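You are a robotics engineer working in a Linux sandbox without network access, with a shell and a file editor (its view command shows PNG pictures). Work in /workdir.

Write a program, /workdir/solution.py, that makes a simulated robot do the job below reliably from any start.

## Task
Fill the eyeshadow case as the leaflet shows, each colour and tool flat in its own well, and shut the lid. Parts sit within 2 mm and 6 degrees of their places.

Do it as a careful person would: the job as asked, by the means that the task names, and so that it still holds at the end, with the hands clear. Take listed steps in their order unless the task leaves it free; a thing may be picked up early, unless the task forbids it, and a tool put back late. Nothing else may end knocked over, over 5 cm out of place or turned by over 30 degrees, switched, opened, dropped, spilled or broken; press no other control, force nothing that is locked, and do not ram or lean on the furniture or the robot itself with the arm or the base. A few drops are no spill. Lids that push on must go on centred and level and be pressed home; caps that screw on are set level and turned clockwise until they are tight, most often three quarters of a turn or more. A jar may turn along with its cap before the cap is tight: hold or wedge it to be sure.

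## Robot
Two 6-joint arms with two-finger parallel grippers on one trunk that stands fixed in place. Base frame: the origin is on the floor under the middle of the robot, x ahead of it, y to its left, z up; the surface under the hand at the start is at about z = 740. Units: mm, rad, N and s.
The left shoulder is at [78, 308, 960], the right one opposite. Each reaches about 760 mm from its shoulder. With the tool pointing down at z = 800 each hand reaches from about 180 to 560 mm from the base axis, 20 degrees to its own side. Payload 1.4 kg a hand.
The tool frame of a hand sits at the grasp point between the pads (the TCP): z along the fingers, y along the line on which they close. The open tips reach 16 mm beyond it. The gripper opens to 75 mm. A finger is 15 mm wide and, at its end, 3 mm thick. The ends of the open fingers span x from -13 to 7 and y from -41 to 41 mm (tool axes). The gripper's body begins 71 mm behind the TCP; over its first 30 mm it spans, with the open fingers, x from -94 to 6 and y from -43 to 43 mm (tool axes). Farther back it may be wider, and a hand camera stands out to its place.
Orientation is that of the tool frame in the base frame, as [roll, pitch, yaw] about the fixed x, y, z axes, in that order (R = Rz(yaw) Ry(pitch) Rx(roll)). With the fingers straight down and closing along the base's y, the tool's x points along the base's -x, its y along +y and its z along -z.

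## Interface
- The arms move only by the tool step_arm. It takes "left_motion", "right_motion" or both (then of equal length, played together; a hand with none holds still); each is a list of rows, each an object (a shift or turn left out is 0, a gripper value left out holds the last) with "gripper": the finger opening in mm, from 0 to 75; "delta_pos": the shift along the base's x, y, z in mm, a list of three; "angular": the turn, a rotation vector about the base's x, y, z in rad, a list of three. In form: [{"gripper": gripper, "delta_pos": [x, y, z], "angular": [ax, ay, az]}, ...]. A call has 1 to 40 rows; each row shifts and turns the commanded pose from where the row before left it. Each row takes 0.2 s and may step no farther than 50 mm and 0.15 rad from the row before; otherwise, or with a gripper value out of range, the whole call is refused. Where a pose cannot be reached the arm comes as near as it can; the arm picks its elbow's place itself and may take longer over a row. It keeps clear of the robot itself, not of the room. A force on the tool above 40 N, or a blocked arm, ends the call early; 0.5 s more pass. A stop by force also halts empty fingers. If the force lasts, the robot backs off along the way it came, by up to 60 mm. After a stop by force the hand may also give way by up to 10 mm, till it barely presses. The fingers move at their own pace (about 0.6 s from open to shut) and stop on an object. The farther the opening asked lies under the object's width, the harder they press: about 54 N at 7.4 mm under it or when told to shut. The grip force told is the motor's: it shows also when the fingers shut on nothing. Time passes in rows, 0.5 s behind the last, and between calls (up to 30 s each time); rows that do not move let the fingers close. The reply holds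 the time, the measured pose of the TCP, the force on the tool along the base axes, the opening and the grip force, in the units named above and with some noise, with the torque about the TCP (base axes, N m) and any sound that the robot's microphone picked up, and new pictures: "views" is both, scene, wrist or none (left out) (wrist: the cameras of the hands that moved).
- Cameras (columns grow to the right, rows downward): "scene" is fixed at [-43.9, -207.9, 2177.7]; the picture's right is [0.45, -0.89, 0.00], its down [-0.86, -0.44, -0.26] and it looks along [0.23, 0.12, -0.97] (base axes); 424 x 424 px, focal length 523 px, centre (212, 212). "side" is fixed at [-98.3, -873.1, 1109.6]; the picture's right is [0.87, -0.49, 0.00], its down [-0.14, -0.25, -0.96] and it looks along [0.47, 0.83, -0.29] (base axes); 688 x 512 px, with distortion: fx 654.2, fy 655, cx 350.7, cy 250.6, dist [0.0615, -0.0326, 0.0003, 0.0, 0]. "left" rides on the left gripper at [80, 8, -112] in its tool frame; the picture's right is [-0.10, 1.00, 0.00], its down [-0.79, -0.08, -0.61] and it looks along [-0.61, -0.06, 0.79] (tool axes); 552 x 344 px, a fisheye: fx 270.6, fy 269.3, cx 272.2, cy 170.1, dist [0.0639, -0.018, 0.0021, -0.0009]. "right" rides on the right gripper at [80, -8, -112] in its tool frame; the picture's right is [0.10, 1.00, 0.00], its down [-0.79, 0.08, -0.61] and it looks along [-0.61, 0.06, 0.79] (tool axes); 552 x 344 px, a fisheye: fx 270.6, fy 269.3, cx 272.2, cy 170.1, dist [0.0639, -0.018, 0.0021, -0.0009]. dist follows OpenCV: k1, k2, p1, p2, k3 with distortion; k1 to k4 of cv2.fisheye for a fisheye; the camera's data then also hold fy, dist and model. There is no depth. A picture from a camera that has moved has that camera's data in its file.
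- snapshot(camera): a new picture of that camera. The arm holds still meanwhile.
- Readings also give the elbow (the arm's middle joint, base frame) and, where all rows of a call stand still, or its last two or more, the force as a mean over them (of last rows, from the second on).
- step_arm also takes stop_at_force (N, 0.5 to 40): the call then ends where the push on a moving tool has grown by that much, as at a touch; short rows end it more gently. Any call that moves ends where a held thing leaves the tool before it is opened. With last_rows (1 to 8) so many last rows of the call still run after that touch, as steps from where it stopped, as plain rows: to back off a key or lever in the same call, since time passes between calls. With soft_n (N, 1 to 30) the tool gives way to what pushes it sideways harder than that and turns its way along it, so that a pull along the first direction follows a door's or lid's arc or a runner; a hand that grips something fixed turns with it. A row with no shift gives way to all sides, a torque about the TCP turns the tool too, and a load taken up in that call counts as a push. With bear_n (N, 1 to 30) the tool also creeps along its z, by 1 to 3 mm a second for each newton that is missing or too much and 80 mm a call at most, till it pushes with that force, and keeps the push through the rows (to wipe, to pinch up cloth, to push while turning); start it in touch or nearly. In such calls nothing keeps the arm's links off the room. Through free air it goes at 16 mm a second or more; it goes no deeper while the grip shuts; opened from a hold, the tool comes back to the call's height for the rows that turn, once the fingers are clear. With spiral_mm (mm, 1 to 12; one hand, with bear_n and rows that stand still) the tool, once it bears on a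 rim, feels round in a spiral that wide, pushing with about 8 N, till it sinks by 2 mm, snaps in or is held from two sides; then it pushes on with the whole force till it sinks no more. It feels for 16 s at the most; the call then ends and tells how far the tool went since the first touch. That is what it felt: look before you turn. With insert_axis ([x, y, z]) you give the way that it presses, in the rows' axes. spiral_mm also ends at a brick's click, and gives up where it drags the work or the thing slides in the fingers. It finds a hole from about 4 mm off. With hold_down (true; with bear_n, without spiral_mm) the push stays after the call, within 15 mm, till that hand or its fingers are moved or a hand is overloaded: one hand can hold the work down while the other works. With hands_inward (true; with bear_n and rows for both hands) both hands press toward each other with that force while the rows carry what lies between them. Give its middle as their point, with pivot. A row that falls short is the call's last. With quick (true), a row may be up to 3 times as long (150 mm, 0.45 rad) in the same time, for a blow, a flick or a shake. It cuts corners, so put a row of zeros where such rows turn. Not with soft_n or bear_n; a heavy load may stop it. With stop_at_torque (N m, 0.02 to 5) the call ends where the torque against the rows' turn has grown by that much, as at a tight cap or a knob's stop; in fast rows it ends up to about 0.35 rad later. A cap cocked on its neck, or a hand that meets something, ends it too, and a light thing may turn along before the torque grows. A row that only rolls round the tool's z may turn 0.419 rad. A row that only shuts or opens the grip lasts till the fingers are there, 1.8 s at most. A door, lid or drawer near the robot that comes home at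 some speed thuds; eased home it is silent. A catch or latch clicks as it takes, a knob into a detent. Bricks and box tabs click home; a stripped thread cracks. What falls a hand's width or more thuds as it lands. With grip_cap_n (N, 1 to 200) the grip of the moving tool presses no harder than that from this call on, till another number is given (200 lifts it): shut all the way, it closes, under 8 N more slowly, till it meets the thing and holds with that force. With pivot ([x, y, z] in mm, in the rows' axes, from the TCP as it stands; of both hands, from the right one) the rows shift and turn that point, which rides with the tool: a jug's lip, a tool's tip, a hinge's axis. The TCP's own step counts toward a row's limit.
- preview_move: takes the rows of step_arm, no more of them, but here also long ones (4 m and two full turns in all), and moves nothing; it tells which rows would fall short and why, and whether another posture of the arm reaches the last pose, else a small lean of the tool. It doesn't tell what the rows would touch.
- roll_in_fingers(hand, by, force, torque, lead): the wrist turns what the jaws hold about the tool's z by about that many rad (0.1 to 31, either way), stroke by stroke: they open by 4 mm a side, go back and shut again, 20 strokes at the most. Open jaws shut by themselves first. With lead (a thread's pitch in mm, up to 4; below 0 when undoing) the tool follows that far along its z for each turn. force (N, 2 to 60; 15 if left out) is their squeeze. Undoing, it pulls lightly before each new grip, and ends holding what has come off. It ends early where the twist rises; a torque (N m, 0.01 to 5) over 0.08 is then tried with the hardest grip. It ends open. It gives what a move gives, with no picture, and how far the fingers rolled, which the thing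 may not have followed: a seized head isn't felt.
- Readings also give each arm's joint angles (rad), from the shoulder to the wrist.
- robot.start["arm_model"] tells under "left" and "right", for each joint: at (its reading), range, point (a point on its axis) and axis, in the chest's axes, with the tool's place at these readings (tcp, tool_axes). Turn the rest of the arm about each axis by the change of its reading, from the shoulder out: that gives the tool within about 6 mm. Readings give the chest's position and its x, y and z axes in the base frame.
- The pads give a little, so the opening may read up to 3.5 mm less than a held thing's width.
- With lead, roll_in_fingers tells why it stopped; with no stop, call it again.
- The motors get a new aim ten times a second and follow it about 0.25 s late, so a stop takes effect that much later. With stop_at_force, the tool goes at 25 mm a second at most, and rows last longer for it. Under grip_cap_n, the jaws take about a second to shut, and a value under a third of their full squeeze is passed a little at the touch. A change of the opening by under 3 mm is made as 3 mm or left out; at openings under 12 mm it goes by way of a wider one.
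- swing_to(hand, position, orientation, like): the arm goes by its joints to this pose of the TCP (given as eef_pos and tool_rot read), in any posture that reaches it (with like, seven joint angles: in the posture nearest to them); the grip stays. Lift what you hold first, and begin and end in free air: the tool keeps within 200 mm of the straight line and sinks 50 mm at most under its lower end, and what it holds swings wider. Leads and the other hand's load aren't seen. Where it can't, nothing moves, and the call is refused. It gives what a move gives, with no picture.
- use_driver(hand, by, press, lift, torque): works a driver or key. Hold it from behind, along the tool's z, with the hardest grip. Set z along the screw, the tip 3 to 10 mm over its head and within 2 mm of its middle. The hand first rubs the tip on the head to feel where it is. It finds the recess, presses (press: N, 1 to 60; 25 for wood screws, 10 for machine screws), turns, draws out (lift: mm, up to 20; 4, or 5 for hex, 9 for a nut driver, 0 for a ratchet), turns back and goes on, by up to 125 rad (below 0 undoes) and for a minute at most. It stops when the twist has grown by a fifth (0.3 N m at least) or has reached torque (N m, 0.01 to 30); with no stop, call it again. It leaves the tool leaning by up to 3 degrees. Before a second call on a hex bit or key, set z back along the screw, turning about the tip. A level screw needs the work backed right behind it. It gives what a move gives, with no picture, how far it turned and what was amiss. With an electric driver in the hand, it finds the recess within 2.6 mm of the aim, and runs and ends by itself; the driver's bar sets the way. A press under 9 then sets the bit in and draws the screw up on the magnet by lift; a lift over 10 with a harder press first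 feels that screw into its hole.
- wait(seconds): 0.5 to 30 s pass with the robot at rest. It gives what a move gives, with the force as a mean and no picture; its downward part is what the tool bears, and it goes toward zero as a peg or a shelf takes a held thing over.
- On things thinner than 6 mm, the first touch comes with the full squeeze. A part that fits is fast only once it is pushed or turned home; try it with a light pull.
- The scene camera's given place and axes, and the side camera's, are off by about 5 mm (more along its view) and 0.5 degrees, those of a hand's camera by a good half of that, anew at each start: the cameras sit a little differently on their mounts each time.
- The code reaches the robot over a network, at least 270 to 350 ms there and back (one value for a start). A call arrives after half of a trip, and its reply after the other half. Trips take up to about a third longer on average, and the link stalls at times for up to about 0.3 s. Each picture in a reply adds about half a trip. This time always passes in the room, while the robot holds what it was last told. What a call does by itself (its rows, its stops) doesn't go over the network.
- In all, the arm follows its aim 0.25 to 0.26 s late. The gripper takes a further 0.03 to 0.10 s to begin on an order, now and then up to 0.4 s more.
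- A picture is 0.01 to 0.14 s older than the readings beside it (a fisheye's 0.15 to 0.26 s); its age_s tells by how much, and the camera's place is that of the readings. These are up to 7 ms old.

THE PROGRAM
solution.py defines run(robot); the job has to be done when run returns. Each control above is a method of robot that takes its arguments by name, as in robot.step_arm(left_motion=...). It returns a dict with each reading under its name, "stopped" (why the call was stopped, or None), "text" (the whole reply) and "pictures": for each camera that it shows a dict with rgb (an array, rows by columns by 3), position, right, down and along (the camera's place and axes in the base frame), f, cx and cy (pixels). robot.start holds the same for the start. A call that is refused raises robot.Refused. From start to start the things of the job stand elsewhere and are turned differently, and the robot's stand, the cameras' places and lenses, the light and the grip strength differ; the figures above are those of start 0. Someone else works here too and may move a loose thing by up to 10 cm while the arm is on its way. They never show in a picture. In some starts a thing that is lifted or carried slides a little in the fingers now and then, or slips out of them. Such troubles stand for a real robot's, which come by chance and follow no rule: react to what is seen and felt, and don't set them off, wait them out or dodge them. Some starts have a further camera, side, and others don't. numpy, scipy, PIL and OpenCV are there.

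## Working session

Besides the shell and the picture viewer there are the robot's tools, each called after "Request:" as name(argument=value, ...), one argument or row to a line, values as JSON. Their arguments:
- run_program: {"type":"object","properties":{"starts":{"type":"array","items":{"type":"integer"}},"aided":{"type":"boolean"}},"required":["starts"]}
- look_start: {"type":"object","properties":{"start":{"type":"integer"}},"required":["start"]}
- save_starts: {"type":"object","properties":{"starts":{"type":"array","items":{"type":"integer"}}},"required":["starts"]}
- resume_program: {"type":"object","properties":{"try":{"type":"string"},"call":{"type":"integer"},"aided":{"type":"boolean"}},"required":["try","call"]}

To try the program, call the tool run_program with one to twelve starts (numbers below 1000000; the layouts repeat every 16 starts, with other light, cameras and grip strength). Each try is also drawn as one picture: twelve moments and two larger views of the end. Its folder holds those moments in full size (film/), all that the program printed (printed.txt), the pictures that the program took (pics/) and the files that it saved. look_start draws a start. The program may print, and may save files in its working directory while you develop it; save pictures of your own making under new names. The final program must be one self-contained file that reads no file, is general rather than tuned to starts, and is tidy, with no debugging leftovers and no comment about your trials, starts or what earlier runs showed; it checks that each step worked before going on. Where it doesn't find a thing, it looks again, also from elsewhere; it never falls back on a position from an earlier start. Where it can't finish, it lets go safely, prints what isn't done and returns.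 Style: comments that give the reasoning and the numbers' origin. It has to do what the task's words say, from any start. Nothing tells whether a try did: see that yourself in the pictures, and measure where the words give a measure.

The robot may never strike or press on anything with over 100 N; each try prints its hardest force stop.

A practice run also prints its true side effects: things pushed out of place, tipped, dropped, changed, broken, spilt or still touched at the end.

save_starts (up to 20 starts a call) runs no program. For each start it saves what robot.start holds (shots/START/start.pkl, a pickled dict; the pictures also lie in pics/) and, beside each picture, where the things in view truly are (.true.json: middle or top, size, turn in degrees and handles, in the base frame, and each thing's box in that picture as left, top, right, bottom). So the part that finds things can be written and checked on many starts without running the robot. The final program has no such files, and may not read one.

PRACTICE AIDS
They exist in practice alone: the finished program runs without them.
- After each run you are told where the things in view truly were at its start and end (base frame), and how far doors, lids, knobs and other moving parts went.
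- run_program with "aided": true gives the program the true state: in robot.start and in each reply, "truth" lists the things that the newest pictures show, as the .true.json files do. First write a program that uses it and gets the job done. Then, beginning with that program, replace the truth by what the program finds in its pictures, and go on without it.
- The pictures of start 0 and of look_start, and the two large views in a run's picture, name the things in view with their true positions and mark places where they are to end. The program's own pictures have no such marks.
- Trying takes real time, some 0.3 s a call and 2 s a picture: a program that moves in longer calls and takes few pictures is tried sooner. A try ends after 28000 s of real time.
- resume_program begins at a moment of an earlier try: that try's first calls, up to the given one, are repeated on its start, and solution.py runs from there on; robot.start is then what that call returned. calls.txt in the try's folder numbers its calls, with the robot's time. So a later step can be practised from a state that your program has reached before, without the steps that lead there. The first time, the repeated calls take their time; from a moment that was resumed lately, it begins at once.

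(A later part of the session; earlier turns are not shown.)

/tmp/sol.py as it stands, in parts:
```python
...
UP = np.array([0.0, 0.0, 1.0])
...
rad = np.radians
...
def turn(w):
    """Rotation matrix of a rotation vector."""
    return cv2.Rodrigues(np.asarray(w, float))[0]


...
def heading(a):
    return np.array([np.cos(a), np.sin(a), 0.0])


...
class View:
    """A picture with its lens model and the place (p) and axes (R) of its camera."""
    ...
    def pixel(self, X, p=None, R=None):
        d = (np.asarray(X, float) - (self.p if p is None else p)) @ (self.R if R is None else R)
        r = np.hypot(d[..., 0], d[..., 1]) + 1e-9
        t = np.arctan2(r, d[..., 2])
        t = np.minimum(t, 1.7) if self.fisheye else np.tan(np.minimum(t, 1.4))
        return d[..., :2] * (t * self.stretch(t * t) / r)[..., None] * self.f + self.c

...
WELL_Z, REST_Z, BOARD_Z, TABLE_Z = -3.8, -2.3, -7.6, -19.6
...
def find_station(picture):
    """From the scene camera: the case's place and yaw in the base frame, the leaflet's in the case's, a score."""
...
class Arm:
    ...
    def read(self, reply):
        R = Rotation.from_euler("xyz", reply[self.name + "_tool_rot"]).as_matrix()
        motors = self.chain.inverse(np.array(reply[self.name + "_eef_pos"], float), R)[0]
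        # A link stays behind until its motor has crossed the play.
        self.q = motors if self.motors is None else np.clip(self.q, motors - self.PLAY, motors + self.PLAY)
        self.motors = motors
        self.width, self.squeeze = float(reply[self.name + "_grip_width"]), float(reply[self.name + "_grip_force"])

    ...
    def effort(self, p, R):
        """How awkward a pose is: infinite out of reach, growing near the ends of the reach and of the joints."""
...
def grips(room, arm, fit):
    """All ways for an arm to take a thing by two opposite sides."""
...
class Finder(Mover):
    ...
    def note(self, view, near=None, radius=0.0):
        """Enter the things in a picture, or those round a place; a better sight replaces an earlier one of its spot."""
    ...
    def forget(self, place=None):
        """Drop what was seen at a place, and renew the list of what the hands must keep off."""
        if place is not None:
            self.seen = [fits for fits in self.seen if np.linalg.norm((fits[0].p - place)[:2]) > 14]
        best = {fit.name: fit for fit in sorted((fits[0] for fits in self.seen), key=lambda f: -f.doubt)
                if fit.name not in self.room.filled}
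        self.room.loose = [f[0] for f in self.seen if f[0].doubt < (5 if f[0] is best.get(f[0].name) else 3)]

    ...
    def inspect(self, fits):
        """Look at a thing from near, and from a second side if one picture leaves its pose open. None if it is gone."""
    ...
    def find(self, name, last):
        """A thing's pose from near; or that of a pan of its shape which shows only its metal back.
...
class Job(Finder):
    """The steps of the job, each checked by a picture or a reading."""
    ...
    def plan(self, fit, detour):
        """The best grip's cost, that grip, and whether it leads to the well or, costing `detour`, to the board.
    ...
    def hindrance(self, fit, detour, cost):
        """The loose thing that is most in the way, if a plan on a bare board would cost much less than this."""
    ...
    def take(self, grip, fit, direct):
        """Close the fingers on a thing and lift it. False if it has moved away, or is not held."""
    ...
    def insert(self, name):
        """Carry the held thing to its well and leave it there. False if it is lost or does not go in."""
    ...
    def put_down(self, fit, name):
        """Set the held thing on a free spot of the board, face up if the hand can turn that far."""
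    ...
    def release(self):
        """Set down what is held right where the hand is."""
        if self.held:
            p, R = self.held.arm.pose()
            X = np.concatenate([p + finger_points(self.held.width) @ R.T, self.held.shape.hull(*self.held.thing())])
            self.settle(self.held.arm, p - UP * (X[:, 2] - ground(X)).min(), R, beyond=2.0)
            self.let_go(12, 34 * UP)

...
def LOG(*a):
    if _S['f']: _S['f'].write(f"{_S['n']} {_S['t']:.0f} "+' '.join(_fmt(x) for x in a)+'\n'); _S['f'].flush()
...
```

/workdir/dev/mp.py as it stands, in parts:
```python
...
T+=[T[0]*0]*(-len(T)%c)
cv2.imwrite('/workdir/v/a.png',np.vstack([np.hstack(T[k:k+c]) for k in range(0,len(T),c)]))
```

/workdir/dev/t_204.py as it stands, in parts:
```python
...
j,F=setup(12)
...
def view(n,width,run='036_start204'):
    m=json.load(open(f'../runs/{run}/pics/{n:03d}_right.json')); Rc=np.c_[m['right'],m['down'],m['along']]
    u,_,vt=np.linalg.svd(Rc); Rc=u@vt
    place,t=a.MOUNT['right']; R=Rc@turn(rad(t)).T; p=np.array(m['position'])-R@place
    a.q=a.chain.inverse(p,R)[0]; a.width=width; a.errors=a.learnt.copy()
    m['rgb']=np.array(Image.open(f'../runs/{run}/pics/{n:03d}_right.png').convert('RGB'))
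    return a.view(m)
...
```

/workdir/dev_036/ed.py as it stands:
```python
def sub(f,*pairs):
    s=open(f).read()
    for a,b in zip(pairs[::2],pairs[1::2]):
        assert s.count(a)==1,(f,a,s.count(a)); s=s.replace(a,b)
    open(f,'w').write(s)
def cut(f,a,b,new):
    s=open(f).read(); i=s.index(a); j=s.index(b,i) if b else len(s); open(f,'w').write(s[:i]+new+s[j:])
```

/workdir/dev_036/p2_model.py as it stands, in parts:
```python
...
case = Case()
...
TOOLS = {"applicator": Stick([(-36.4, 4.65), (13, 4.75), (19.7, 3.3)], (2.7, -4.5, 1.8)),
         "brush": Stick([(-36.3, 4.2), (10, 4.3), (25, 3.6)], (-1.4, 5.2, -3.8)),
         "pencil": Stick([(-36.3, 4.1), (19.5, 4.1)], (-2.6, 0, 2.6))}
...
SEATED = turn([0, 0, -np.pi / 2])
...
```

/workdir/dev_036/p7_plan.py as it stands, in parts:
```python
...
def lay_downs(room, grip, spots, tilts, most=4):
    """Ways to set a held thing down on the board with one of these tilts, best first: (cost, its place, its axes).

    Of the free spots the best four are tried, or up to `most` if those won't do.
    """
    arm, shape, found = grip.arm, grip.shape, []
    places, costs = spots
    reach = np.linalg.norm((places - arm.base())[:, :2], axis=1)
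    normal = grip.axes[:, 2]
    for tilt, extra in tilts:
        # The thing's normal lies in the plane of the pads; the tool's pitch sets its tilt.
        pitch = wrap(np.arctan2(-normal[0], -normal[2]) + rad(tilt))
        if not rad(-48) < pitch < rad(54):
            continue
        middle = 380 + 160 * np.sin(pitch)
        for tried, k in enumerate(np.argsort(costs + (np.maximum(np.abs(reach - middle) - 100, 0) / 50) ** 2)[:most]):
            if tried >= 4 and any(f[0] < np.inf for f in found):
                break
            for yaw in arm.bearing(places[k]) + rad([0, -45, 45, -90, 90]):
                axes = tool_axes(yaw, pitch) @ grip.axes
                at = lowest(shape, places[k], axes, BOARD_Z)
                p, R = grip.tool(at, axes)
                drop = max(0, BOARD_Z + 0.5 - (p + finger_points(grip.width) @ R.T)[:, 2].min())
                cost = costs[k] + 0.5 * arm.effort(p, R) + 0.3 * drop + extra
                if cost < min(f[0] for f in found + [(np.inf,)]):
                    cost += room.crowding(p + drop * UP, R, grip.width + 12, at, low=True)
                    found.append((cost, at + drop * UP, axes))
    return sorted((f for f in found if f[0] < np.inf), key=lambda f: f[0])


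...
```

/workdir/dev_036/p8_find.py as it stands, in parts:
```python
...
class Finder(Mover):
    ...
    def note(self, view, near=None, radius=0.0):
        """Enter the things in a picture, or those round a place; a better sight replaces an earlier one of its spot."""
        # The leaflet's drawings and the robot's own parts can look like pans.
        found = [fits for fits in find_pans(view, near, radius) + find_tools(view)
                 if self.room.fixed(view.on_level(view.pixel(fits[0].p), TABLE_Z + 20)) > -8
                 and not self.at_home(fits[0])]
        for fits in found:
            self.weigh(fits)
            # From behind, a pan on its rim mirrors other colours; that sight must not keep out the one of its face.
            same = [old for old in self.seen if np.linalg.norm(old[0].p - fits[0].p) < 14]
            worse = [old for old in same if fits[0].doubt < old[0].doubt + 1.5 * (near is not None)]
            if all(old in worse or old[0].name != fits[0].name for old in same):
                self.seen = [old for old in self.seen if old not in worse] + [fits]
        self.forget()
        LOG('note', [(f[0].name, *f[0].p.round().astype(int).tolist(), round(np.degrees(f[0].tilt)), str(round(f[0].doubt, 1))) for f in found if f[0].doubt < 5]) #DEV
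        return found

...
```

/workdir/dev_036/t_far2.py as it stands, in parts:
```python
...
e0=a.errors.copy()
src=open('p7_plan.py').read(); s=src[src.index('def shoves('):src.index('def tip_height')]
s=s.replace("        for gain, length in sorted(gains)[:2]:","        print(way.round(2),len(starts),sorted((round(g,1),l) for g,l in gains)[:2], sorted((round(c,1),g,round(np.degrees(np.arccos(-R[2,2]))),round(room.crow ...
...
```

```bash
cd /workdir/dev; cat > t_204b.py <<'E'
from t_204 import *
for n in (53,58,63,69,72,75,79): 
    try: j.note(view(n,45))
    except Exception as e: print(n,e)
j.forget(np.array([133,-236,7.]))
Q=[108,111,113,116]
def la(arm,target,*x,**k):
    print('look at',target.round(),Q[:1]); return view(Q.pop(0),45)
j.look_at=la
show=lambda:print([(f.name,f.p.round().tolist(),round(float(f.doubt),1),round(np.degrees(f.tilt))) for f in j.room.loose])
show()
f=j.find('brush',np.array([60,-260,BOARD_Z])); print(f.p,f.R[:,0],f.floor,f.flat,f.tilt); show()
c,g,d=j.plan(f,6); print(c,g.arm.name,g.kind,d,g.cost)
o=j.hindrance(f,6,c); print(o and (o.name,o.p))
if o:
    print(j.inspect([o])); show(); c,g,d=j.plan(f,6); print(c,g.arm.name,g.kind,d,g.cost)
print(sorted((round(g.cost,1),g.kind) for g in grips(j.room,a,f))[:12])
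E
python3 t_204b.py 2>&1 | cut -c1-700
```

```text
[('black', [-26.0, 173.0, 1.0], 2.5, 0), ('green', [82.0, 187.0, 1.0], 2.1, 0), ('metal', [-63.0, -328.0, 3.0], 3.9, 8), ('pink', [-40.0, 254.0, 1.0], 2.4, 0), ('champagne', [48.0, -193.0, 1.0], 1.9, 0), ('white', [11.0, 249.0, 1.0], 1.9, 0), ('brush', [179.0, -237.0, 7.0], 2.2, 0), ('rose', [-73.0, -345.0, 1.0], 3.2, 27), ('pearl', [87.0, -332.0, 1.0], 2.3, 0), ('brown', [-89.0, 173.0, 1.0], 2.1, 0), ('bronze', [-6.0, -348.0, -1.0], 2.6, 22), ('brush', [161.0, -232.0, 14.0], 2.8, 12), ('pencil', [88.0, -236.0, 7.0], 1.1, 0)]
look at [ 179. -237.    7.] [108]
[ 177.84 -235.86    7.14] [-0. -1. -0.] -2.3 True 0.002710785964453342
[('black', [-26.0, 173.0, 1.0], 2.5, 0), ('green', [82.0, 187.0, 1.0], 2.1, 0), ('metal', [-63.0, -328.0, 3.0], 3.9, 8), ('pink', [-40.0, 254.0, 1.0], 2.4, 0), ('champagne', [48.0, -193.0, 1.0], 1.9, 0), ('white', [11.0, 249.0, 1.0], 1.9, 0), ('rose', [-73.0, -345.0, 1.0], 3.2, 27), ('pearl', [87.0, -332.0, 1.0], 2.3, 0), ('brown', [-89.0, 173.0, 1.0], 2.1, 0), ('bronze', [-6.0, -348.0, -1.0], 2.6, 22), ('brush', [161.0, -232.0, 14.0], 2.8, 12), ('pencil', [88.0, -236.0, 7.0], 1.1, 0), ('brush', [178.0, -236.0, 7.0], 1.5, 0)]
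6.743924635797954 right (-1, 12) True 6.146947036523989
('brush', array([ 161.43, -232.38,   14.02]))
look at [ 161. -232.   14.] [111]
look at [ 160. -242.   18.] [113]
look at [ 160. -242.   18.] [116]
look at [ 160. -242.   18.] []
Traceback (most recent call last):
  File "/workdir/dev/t_204b.py", line 16, in <module>
    print(j.inspect([o])); show(); c,g,d=j.plan(f,6); print(c,g.arm.name,g.kind,d,g.cost)
          ~~~~~~~~~^^^^^
  File "/tmp/sol.py", line 1801, in inspect
    view = self.look_at(arm, place, facing=[f.R[:, 2] for f in rivals[:2]], avoid=eyes,
  File "/workdir/dev/t_204b.py", line 8, in la
    print('look at',target.round(),Q[:1]); return view(Q.pop(0),45)
                                                       ~~~~~^^^
IndexError: pop from empty list
```

```bash
cd /workdir; cp dev/p7_plan.py /tmp/p7.bak; cat > /tmp/e.py <<'E'
from ed import *
sub('p7_plan.py','''                cost = costs[k] + 0.5 * arm.effort(p, R) + 0.3 * drop + extra
''','''                cost = costs[k] + 0.5 * arm.effort(p, R) + 0.3 * drop + extra
                # A tool should point as its well does: the wrist's range does not allow for turning it end for end.
                cost += 3 * shape.tool * (1 - axes[:, 0] @ case.R @ SEATED[:, 0])
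''')
sub('p8_find.py','''            # From behind, a pan on its rim mirrors other colours; that sight must not keep out the one of its face.
            same = [old for old in self.seen if np.linalg.norm(old[0].p - fits[0].p) < 14]
''','''            # There is one of each tool, so two sights of it that are less than its length apart are of one spot.
            same = [old for old in self.seen
                    if np.linalg.norm(old[0].p - fits[0].p) < (60 if old[0].name == fits[0].name in TOOLS else 14)]
            # From behind, a pan on its rim mirrors other colours; that sight must not keep out the one of its face.
''')
E
cd dev; python3 -c "exec(open('/tmp/e.py').read())"; grep -n "TOOLS\b" p2_model.py; python3 t_204.py 2>&1 | tail -7 | cut -c1-400; python3 t_204b.py 2>&1 | cut -c1-700; ls ../runs/036_start200/film; ls ../runs/036_start200/pics | grep png | sort -n | tail -12
```

```text
128:TOOLS = {"applicator": Stick([(-36.4, 4.65), (13, 4.75), (19.7, 3.3)], (2.7, -4.5, 1.8)),
140:SHAPE = {name: shape for shape, _, _, row in ROWS for name in row} | TOOLS
144:        for _, x, pitch, row in [(None, -66.0, 84.6, TOOLS), *ROWS] for k, name in enumerate(row)}
6.164040506804993 right (1, 0) False
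[(np.float64(0.2), array([ -40., -231.,    1.]), array([ 0.02, -1.  , -0.  ])), (np.float64(1.0), array([ -40., -231.,    1.]), array([ 0.72, -0.69, -0.  ])), (np.float64(3.1), array([ -40., -231.,    1.]), array([ 1.  ,  0.02, -0.  ]))]
60.164040506804994 right (1, 0) False
[(np.float64(0.2), array([ -40., -231.,    1.]), array([ 0.02, -1.  , -0.  ])), (np.float64(1.0), array([ -40., -231.,    1.]), array([ 0.72, -0.69, -0.  ])), (np.float64(3.1), array([ -40., -231.,    1.]), array([ 1.  ,  0.02, -0.  ]))]
(array([-66. ,   0. ,   5.2]), array([[ 0.,  1.,  0.],
       [-1.,  0.,  0.],
       [ 0.,  0.,  1.]]))
[('black', [-26.0, 173.0, 1.0], 2.5, 0), ('green', [82.0, 187.0, 1.0], 2.1, 0), ('metal', [-63.0, -328.0, 3.0], 3.9, 8), ('pink', [-40.0, 254.0, 1.0], 2.4, 0), ('champagne', [48.0, -193.0, 1.0], 1.9, 0), ('white', [11.0, 249.0, 1.0], 1.9, 0), ('brush', [179.0, -237.0, 7.0], 2.2, 0), ('rose', [-73.0, -345.0, 1.0], 3.2, 27), ('pearl', [87.0, -332.0, 1.0], 2.3, 0), ('brown', [-89.0, 173.0, 1.0], 2.1, 0), ('bronze', [-6.0, -348.0, -1.0], 2.6, 22), ('pencil', [88.0, -236.0, 7.0], 1.1, 0)]
look at [ 179. -237.    7.] [108]
[ 177.84 -235.86    7.14] [-0. -1. -0.] -2.3 True 0.002710785964453342
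[('black', [-26.0, 173.0, 1.0], 2.5, 0), ('green', [82.0, 187.0, 1.0], 2.1, 0), ('metal', [-63.0, -328.0, 3.0], 3.9, 8), ('pink', [-40.0, 254.0, 1.0], 2.4, 0), ('champagne', [48.0, -193.0, 1.0], 1.9, 0), ('white', [11.0, 249.0, 1.0], 1.9, 0), ('rose', [-73.0, -345.0, 1.0], 3.2, 27), ('pearl', [87.0, -332.0, 1.0], 2.3, 0), ('brown', [-89.0, 173.0, 1.0], 2.1, 0), ('bronze', [-6.0, -348.0, -1.0], 2.6, 22), ('pencil', [88.0, -236.0, 7.0], 1.1, 0), ('brush', [178.0, -236.0, 7.0], 1.5, 0)]
1.558344274520915 right (-1, 12) True 0.9613640374119845
None
[(np.float64(0.7), (1, 0)), (np.float64(0.7), (1, 12)), (np.float64(0.8), (1, 0)), (np.float64(1.0), (-1, 12)), (np.float64(1.3), (-1, 12)), (np.float64(1.3), (1, 12)), (np.float64(1.6), (-1, 24)), (np.float64(1.6), (1, 24)), (np.float64(1.7), (1, 0)), (np.float64(1.7), (1, 12)), (np.float64(1.7), (1, 24)), (np.float64(1.8), (-1, 24))]
00_0s.png
01_32s.png
02_96s.png
03_198s.png
04_297s.png
05_413s.png
06_572s.png
07_795s.png
08_1039s.png
09_1283s.png
10_1506s.png
11_1713s.png
645_right.png
648_right.png
650_right.png
652_right.png
654_right.png
656_right.png
658_right.png
660_right.png
662_right.png
664_right.png
666_right.png
668_right.png
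```

View /workdir/runs/036_start200/film.png

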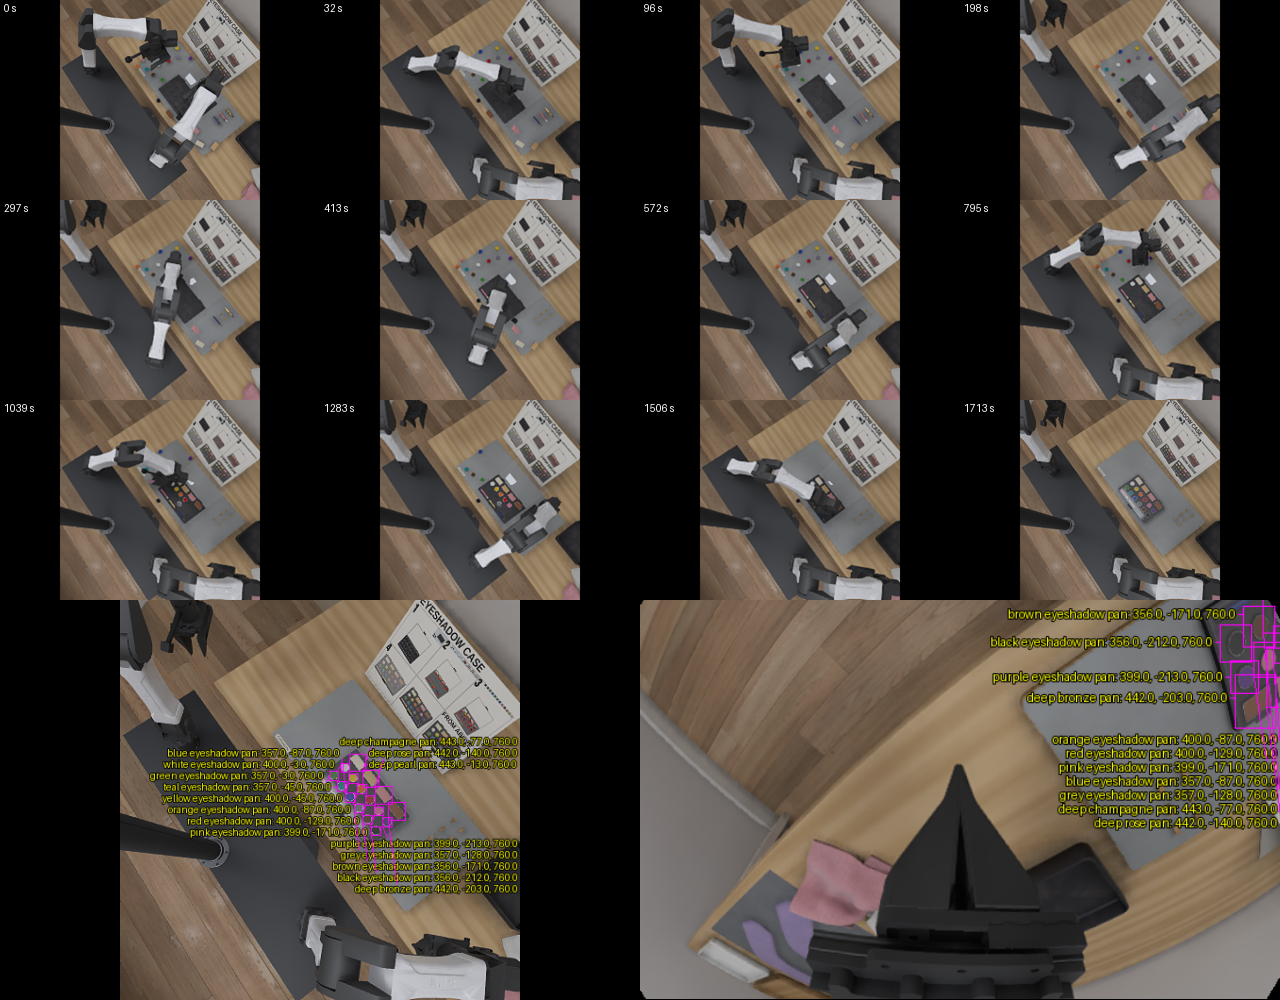

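```bash
cd /workdir; cat > dev/ends.py <<'E'
# crops of the last film frame round the case: ends.py 036
import sys,glob,json,os,cv2,numpy as np
sys.path.insert(0,'/workdir/dev')
import pickle
from lib import *
T=[]
for d in sorted(glob.glob(f'/workdir/runs/{sys.argv[1]}_start*')):
    f=sorted(glob.glob(d+'/pics/*_scene.png'))[1]; m=json.load(open(f[:-3]+'json')); m['rgb']=cv2.imread(f)[...,::-1].copy()
    p,yaw,_,_=find_station(m); v=View(m)
    last=cv2.imread(sorted(glob.glob(d+'/film/*.png'))[-1]); h,w=last.shape[:2]; H,W=m['rgb'].shape[:2]; s=min(h/H,w/W); off=np.array([(w-W*s)/2,(h-H*s)/2])
    X,Y=np.meshgrid(np.arange(250,-110,-1.),np.arange(190,-190,-1.),indexing='ij'); P=np.stack([X,Y,0*X],-1)@turn([0,0,yaw]).T+p
    uv=((v.pixel(P)+.5)*s-.5+off).astype('f4'); im=cv2.remap(last,uv[...,0],uv[...,1],cv2.INTER_CUBIC)
    im=(255*(im/255)**.75).astype('u1'); cv2.putText(im,d[-3:],(3,16),0,.6,(0,255,255),2); T.append(im)
T+=[T[0]*0]*(-len(T)%4)
cv2.imwrite('/workdir/v/a.png',np.vstack([np.hstack(T[k:k+4]) for k in range(0,len(T),4)]))
E
python3 dev/ends.py 036
```

```text
(no output)
```

View /workdir/v/a.png

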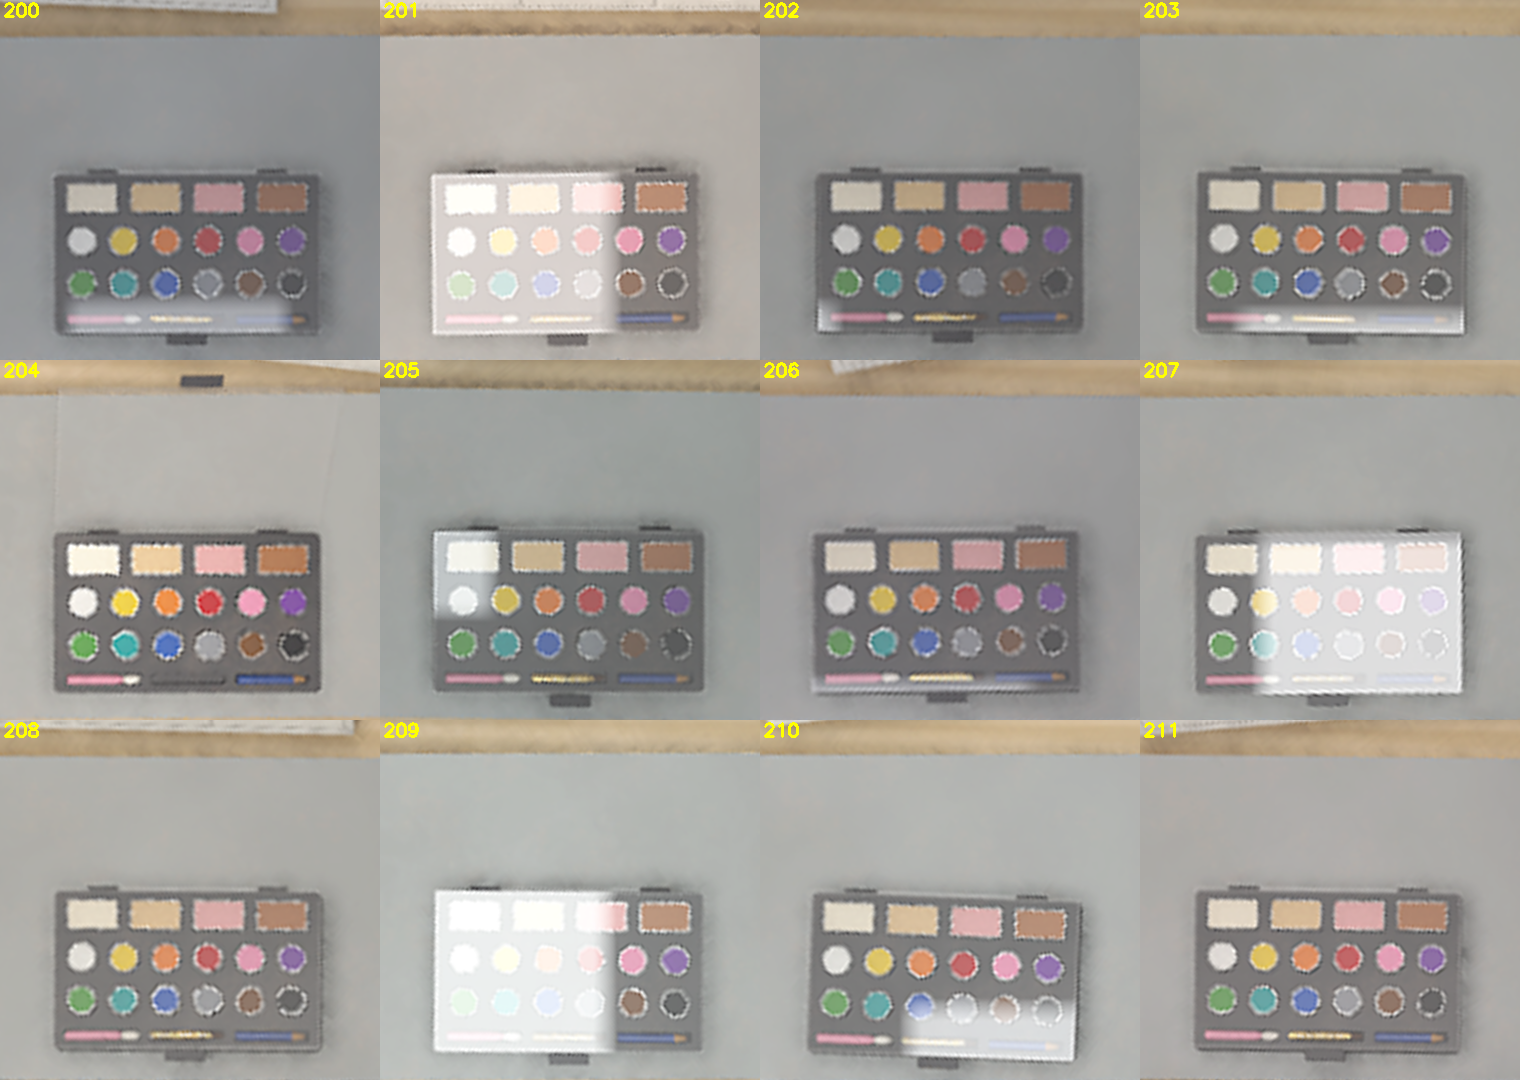

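```bash
cd /workdir/dev; cat e_full.py; echo ------; cat e_hard.py; echo ------; cat devtail.py; echo ------; cat build.py; echo -----; cat an.py
```

```text
CAP=3900
------
CAP=1350
def experiment(robot):
    j=Job(robot); j.set_up(); a=j.arms[0]; T={}
    for t in robot.start['truth']:
        n=t['name'].replace(' eyeshadow pan','').replace('deep ','').replace(' pan','')
        if n in COLOUR:
            c=turn([0,0,-a.yaw])@(np.array(t['centre'])-a.origin); r=min(np.linalg.norm((c-b.base())[:2]) for b in j.arms)
            T[n]=t['tilt']/20+max(0,r-590)/15
    names=sorted(T,key=lambda n:-T[n])[:4]
    if max(T.values())>8: names=['white','grey']+names
    LOG('layout',','.join(names))
    for name in ['brush']+names:
        if _S['t']>1050: break
        try: j.fill(name); LOG('DONE',name)
        except Stuck as why: LOG('FAILED',name,why); j.release()
    j.check(); LOG('DONE','check'); LOG('DONE','shut' if j.shut() else 'NOTshut'); j.park(j.busy)
------

# ---- development recorder
import pickle as _pk, traceback as _tb, time as _tm
np.set_printoptions(suppress=True,precision=2,linewidth=250)
_S=dict(n=0,t=0,views=[],f=None,truth={})
def _fmt(a):
    if isinstance(a,(float,np.floating)): return f'{a:.2f}'
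    if isinstance(a,(list,tuple)): return '('+' '.join(_fmt(x) for x in a)+')'
    return str(a)
def LOG(*a):
    if _S['f']: _S['f'].write(f"{_S['n']} {_S['t']:.0f} "+' '.join(_fmt(x) for x in a)+'\n'); _S['f'].flush()
class _Rec:
    def __init__(s,r): s._r=r; s.start=r.start; s.Refused=r.Refused
    def __getattr__(s,k):
        f=getattr(s._r,k)
        def g(**kw):
            if _S['t']>globals().get('CAP',1500): raise KeyboardInterrupt('CAP')
            r=f(**kw); _S['n']+=1; _S['t']=r.get('time_s',_S['t'])
            for h in HANDS:
                if h+'_contact_force' in r: _S[h+'F']=np.round(r[h+'_contact_force'])
            for t in r.get('truth') or []: _S['truth'][t['name']]=t
            odd=[l for l in r['text'].split('\n') if l.strip() and not l.startswith(('left_','right_','chest','time_s','left joints allow','right joints allow','stops so far','truth'))]
            if odd and k!='snapshot': LOG('TEXT',[l[:260] for l in odd])
            return r
        return g
_view=Arm.view
def _v(self,pic):
    v=_view(self,pic); v.call=_S['n']; v.hand=self.name; _S['views'].append(dict(call=_S['n'],hand=self.name,q=v.q,width=v.width,errors=self.errors.copy(),learnt=self.learnt.copy(),board=v.board,case=(case.p.copy(),case.R.copy()),filled=list(_S['job'].room.filled),meta={k:x for k,x in pic.items() if k!='rgb'})); return v
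Arm.view=_v
_init=Mover.__init__
def _i(self,robot): _init(self,robot); _S['job']=self
Mover.__init__=_i
_run=run
def run(robot):
    _S['f']=open('log.txt','w'); t=_tm.process_time()
    try: (globals().get('experiment') or _run)(_Rec(robot))
    except KeyboardInterrupt: LOG('CAP'); print('cap')
    except Exception: LOG(_tb.format_exc()); print(_tb.format_exc()[-500:])
    LOG('END cpu',_tm.process_time()-t)
    j=_S['job']; st={k:v for k,v in robot.start.items() if k!='pictures'}
    _pk.dump(dict(start=st,views=_S['views'],origin=j.arms[0].origin,yaw=j.arms[0].yaw,leaflet=j.room.leaflet if j.room else None,learnt={a.name:a.learnt for a in j.arms},truth=_S['truth']),open('rec.pkl','wb'))
def which(robot):
    "layout number, dev only"
    import sys; sys.path.insert(0,'/workdir')
    best=(1e9,-1)
    for s in range(16):
        st=_pk.load(open(f'/workdir/shots/{s}/start.pkl','rb'))
        best=min(best,(np.abs(np.array(st['left_eef_pos'])-robot.start['left_eef_pos']).sum()+np.abs(np.array(st['right_eef_pos'])-robot.start['right_eef_pos']).sum(),s))
    return best[1]
def station_only(j,hands,survey=False):
    for arm in j.arms: j.park(arm)
    p,yaw,leaflet,score=find_station(j.robot.snapshot(camera="scene")["pictures"]["scene"])
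    for arm in j.arms: arm.origin,arm.yaw=p,yaw
    j.room=Room(leaflet,[arm.base() for arm in j.arms])
    for k in hands: j.calibrate(j.arms[k])
------
import glob,sys,re,os
os.chdir(os.path.dirname(os.path.abspath(__file__)))
src=''.join(open(f).read() for f in sorted(glob.glob('p[0-9]_*.py')))
if 'final' in sys.argv: src=''.join(l for l in src.splitlines(True) if '#DEV' not in l)
else: src+=open('devtail.py').read()+''.join(open(f).read() for f in sys.argv[1:])
compile(src,'s','exec'); open('../solution.py','w').write(src); print(len(src.splitlines()),'lines')
-----
import sys,re,glob
# compact story of a run: an.py 016 [starts]
run=sys.argv[1]
for d in sorted(glob.glob(f'/workdir/runs/{run}_start*')):
    if sys.argv[2:] and d.split('start')[-1] not in sys.argv[2:]: continue
    out=[];t0=0;cur=''
    for l in open(d+'/log.txt'):
        w=l.split()
        if len(w)<3 or not w[0].isdigit(): out.append(l.rstrip()[:150]); continue
        k=w[2]; t=int(w[1])
        if k=='layout': out.append(f'== {d[-11:]} layout {w[3]}')
        elif k=='calibrated': t0=t
        elif k=='found': cur+=f' |{w[0]}'+('M' if w[3]=='metal' else '')
        elif k=='plan': cur+=(w[5][1] if w[5]!='None' else 'X')+('' if w[-1]=='True' else '*')
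        elif k=='note': cur+='n' if not cur.endswith('n') else ''; 
        elif k=='touch': cur+='t'
        elif k=='round': cur+='r'
        elif k=='closed': cur+='C'
        elif k=='gone': cur+='(gone)'
        elif k=='blind': cur+='b'
        elif k=='entry': cur+='E'
        elif k=='settle' and 'E' in cur.split('|')[-1]: cur+='s'
        elif k=='held' and cur and cur[-1] in 'sd': cur+='d'
        elif k=='sits?': cur+='?'
        elif k=='shove': cur+='S'
        elif k=='put': cur+='P'
        elif k=='NOT': cur+='-' if w[3]=='SEATED' else '(NH)'
        elif k in('LOST','STOPPED','tight','case','CHECK','anchor'): cur+=f'({k})'
        elif k in('DONE','FAILED','CAP'): out.append(f"{(w[3] if len(w)>3 else '')[:5]} {'' if k=='DONE' else k} {t-t0}s{cur}"); cur=''; t0=t
        elif k in('swept','pressed','END','TOUCH'): out.append(l.strip()[:120])
    if cur: out.append(cur)
    print('\n'.join(out))
```

```bash
cd /workdir/dev; cat > e_turn.py <<'E'
CAP=3700
_setup=Job.set_up
def _sab(self):
    _setup(self)
    h=int(abs(self.robot.start['left_eef_pos'][0]*10+self.robot.start['right_eef_pos'][1]*30))
    name=list(TOOLS)[h%3]; want=heading(rad([0,0,45,90,-30,0,20][h%7]))
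    global lay_downs, grips
    _ld,_gr=lay_downs,grips
    def ld(room,grip,spots,tilts,most=4):
        global SEATED
        S=SEATED; SEATED=np.c_[want,np.cross(UP,want),UP]
        try: return _ld(room,grip,spots,tilts,most)
        finally: SEATED=S
    try:
        fit=self.find(name,np.array([60,-260,BOARD_Z]))
        lay_downs=ld
        c,g,_=self.plan(fit,0)
        if g and self.take(g,fit,False): self.put_down(fit,name)
        LOG('DONE','turn'+name)
    except Stuck as why: LOG('FAILED','turn',why); self.release()
    finally: lay_downs=_ld
Job.set_up=_sab
E
python3 build.py e_turn.py
```

```text
2506 lines
```

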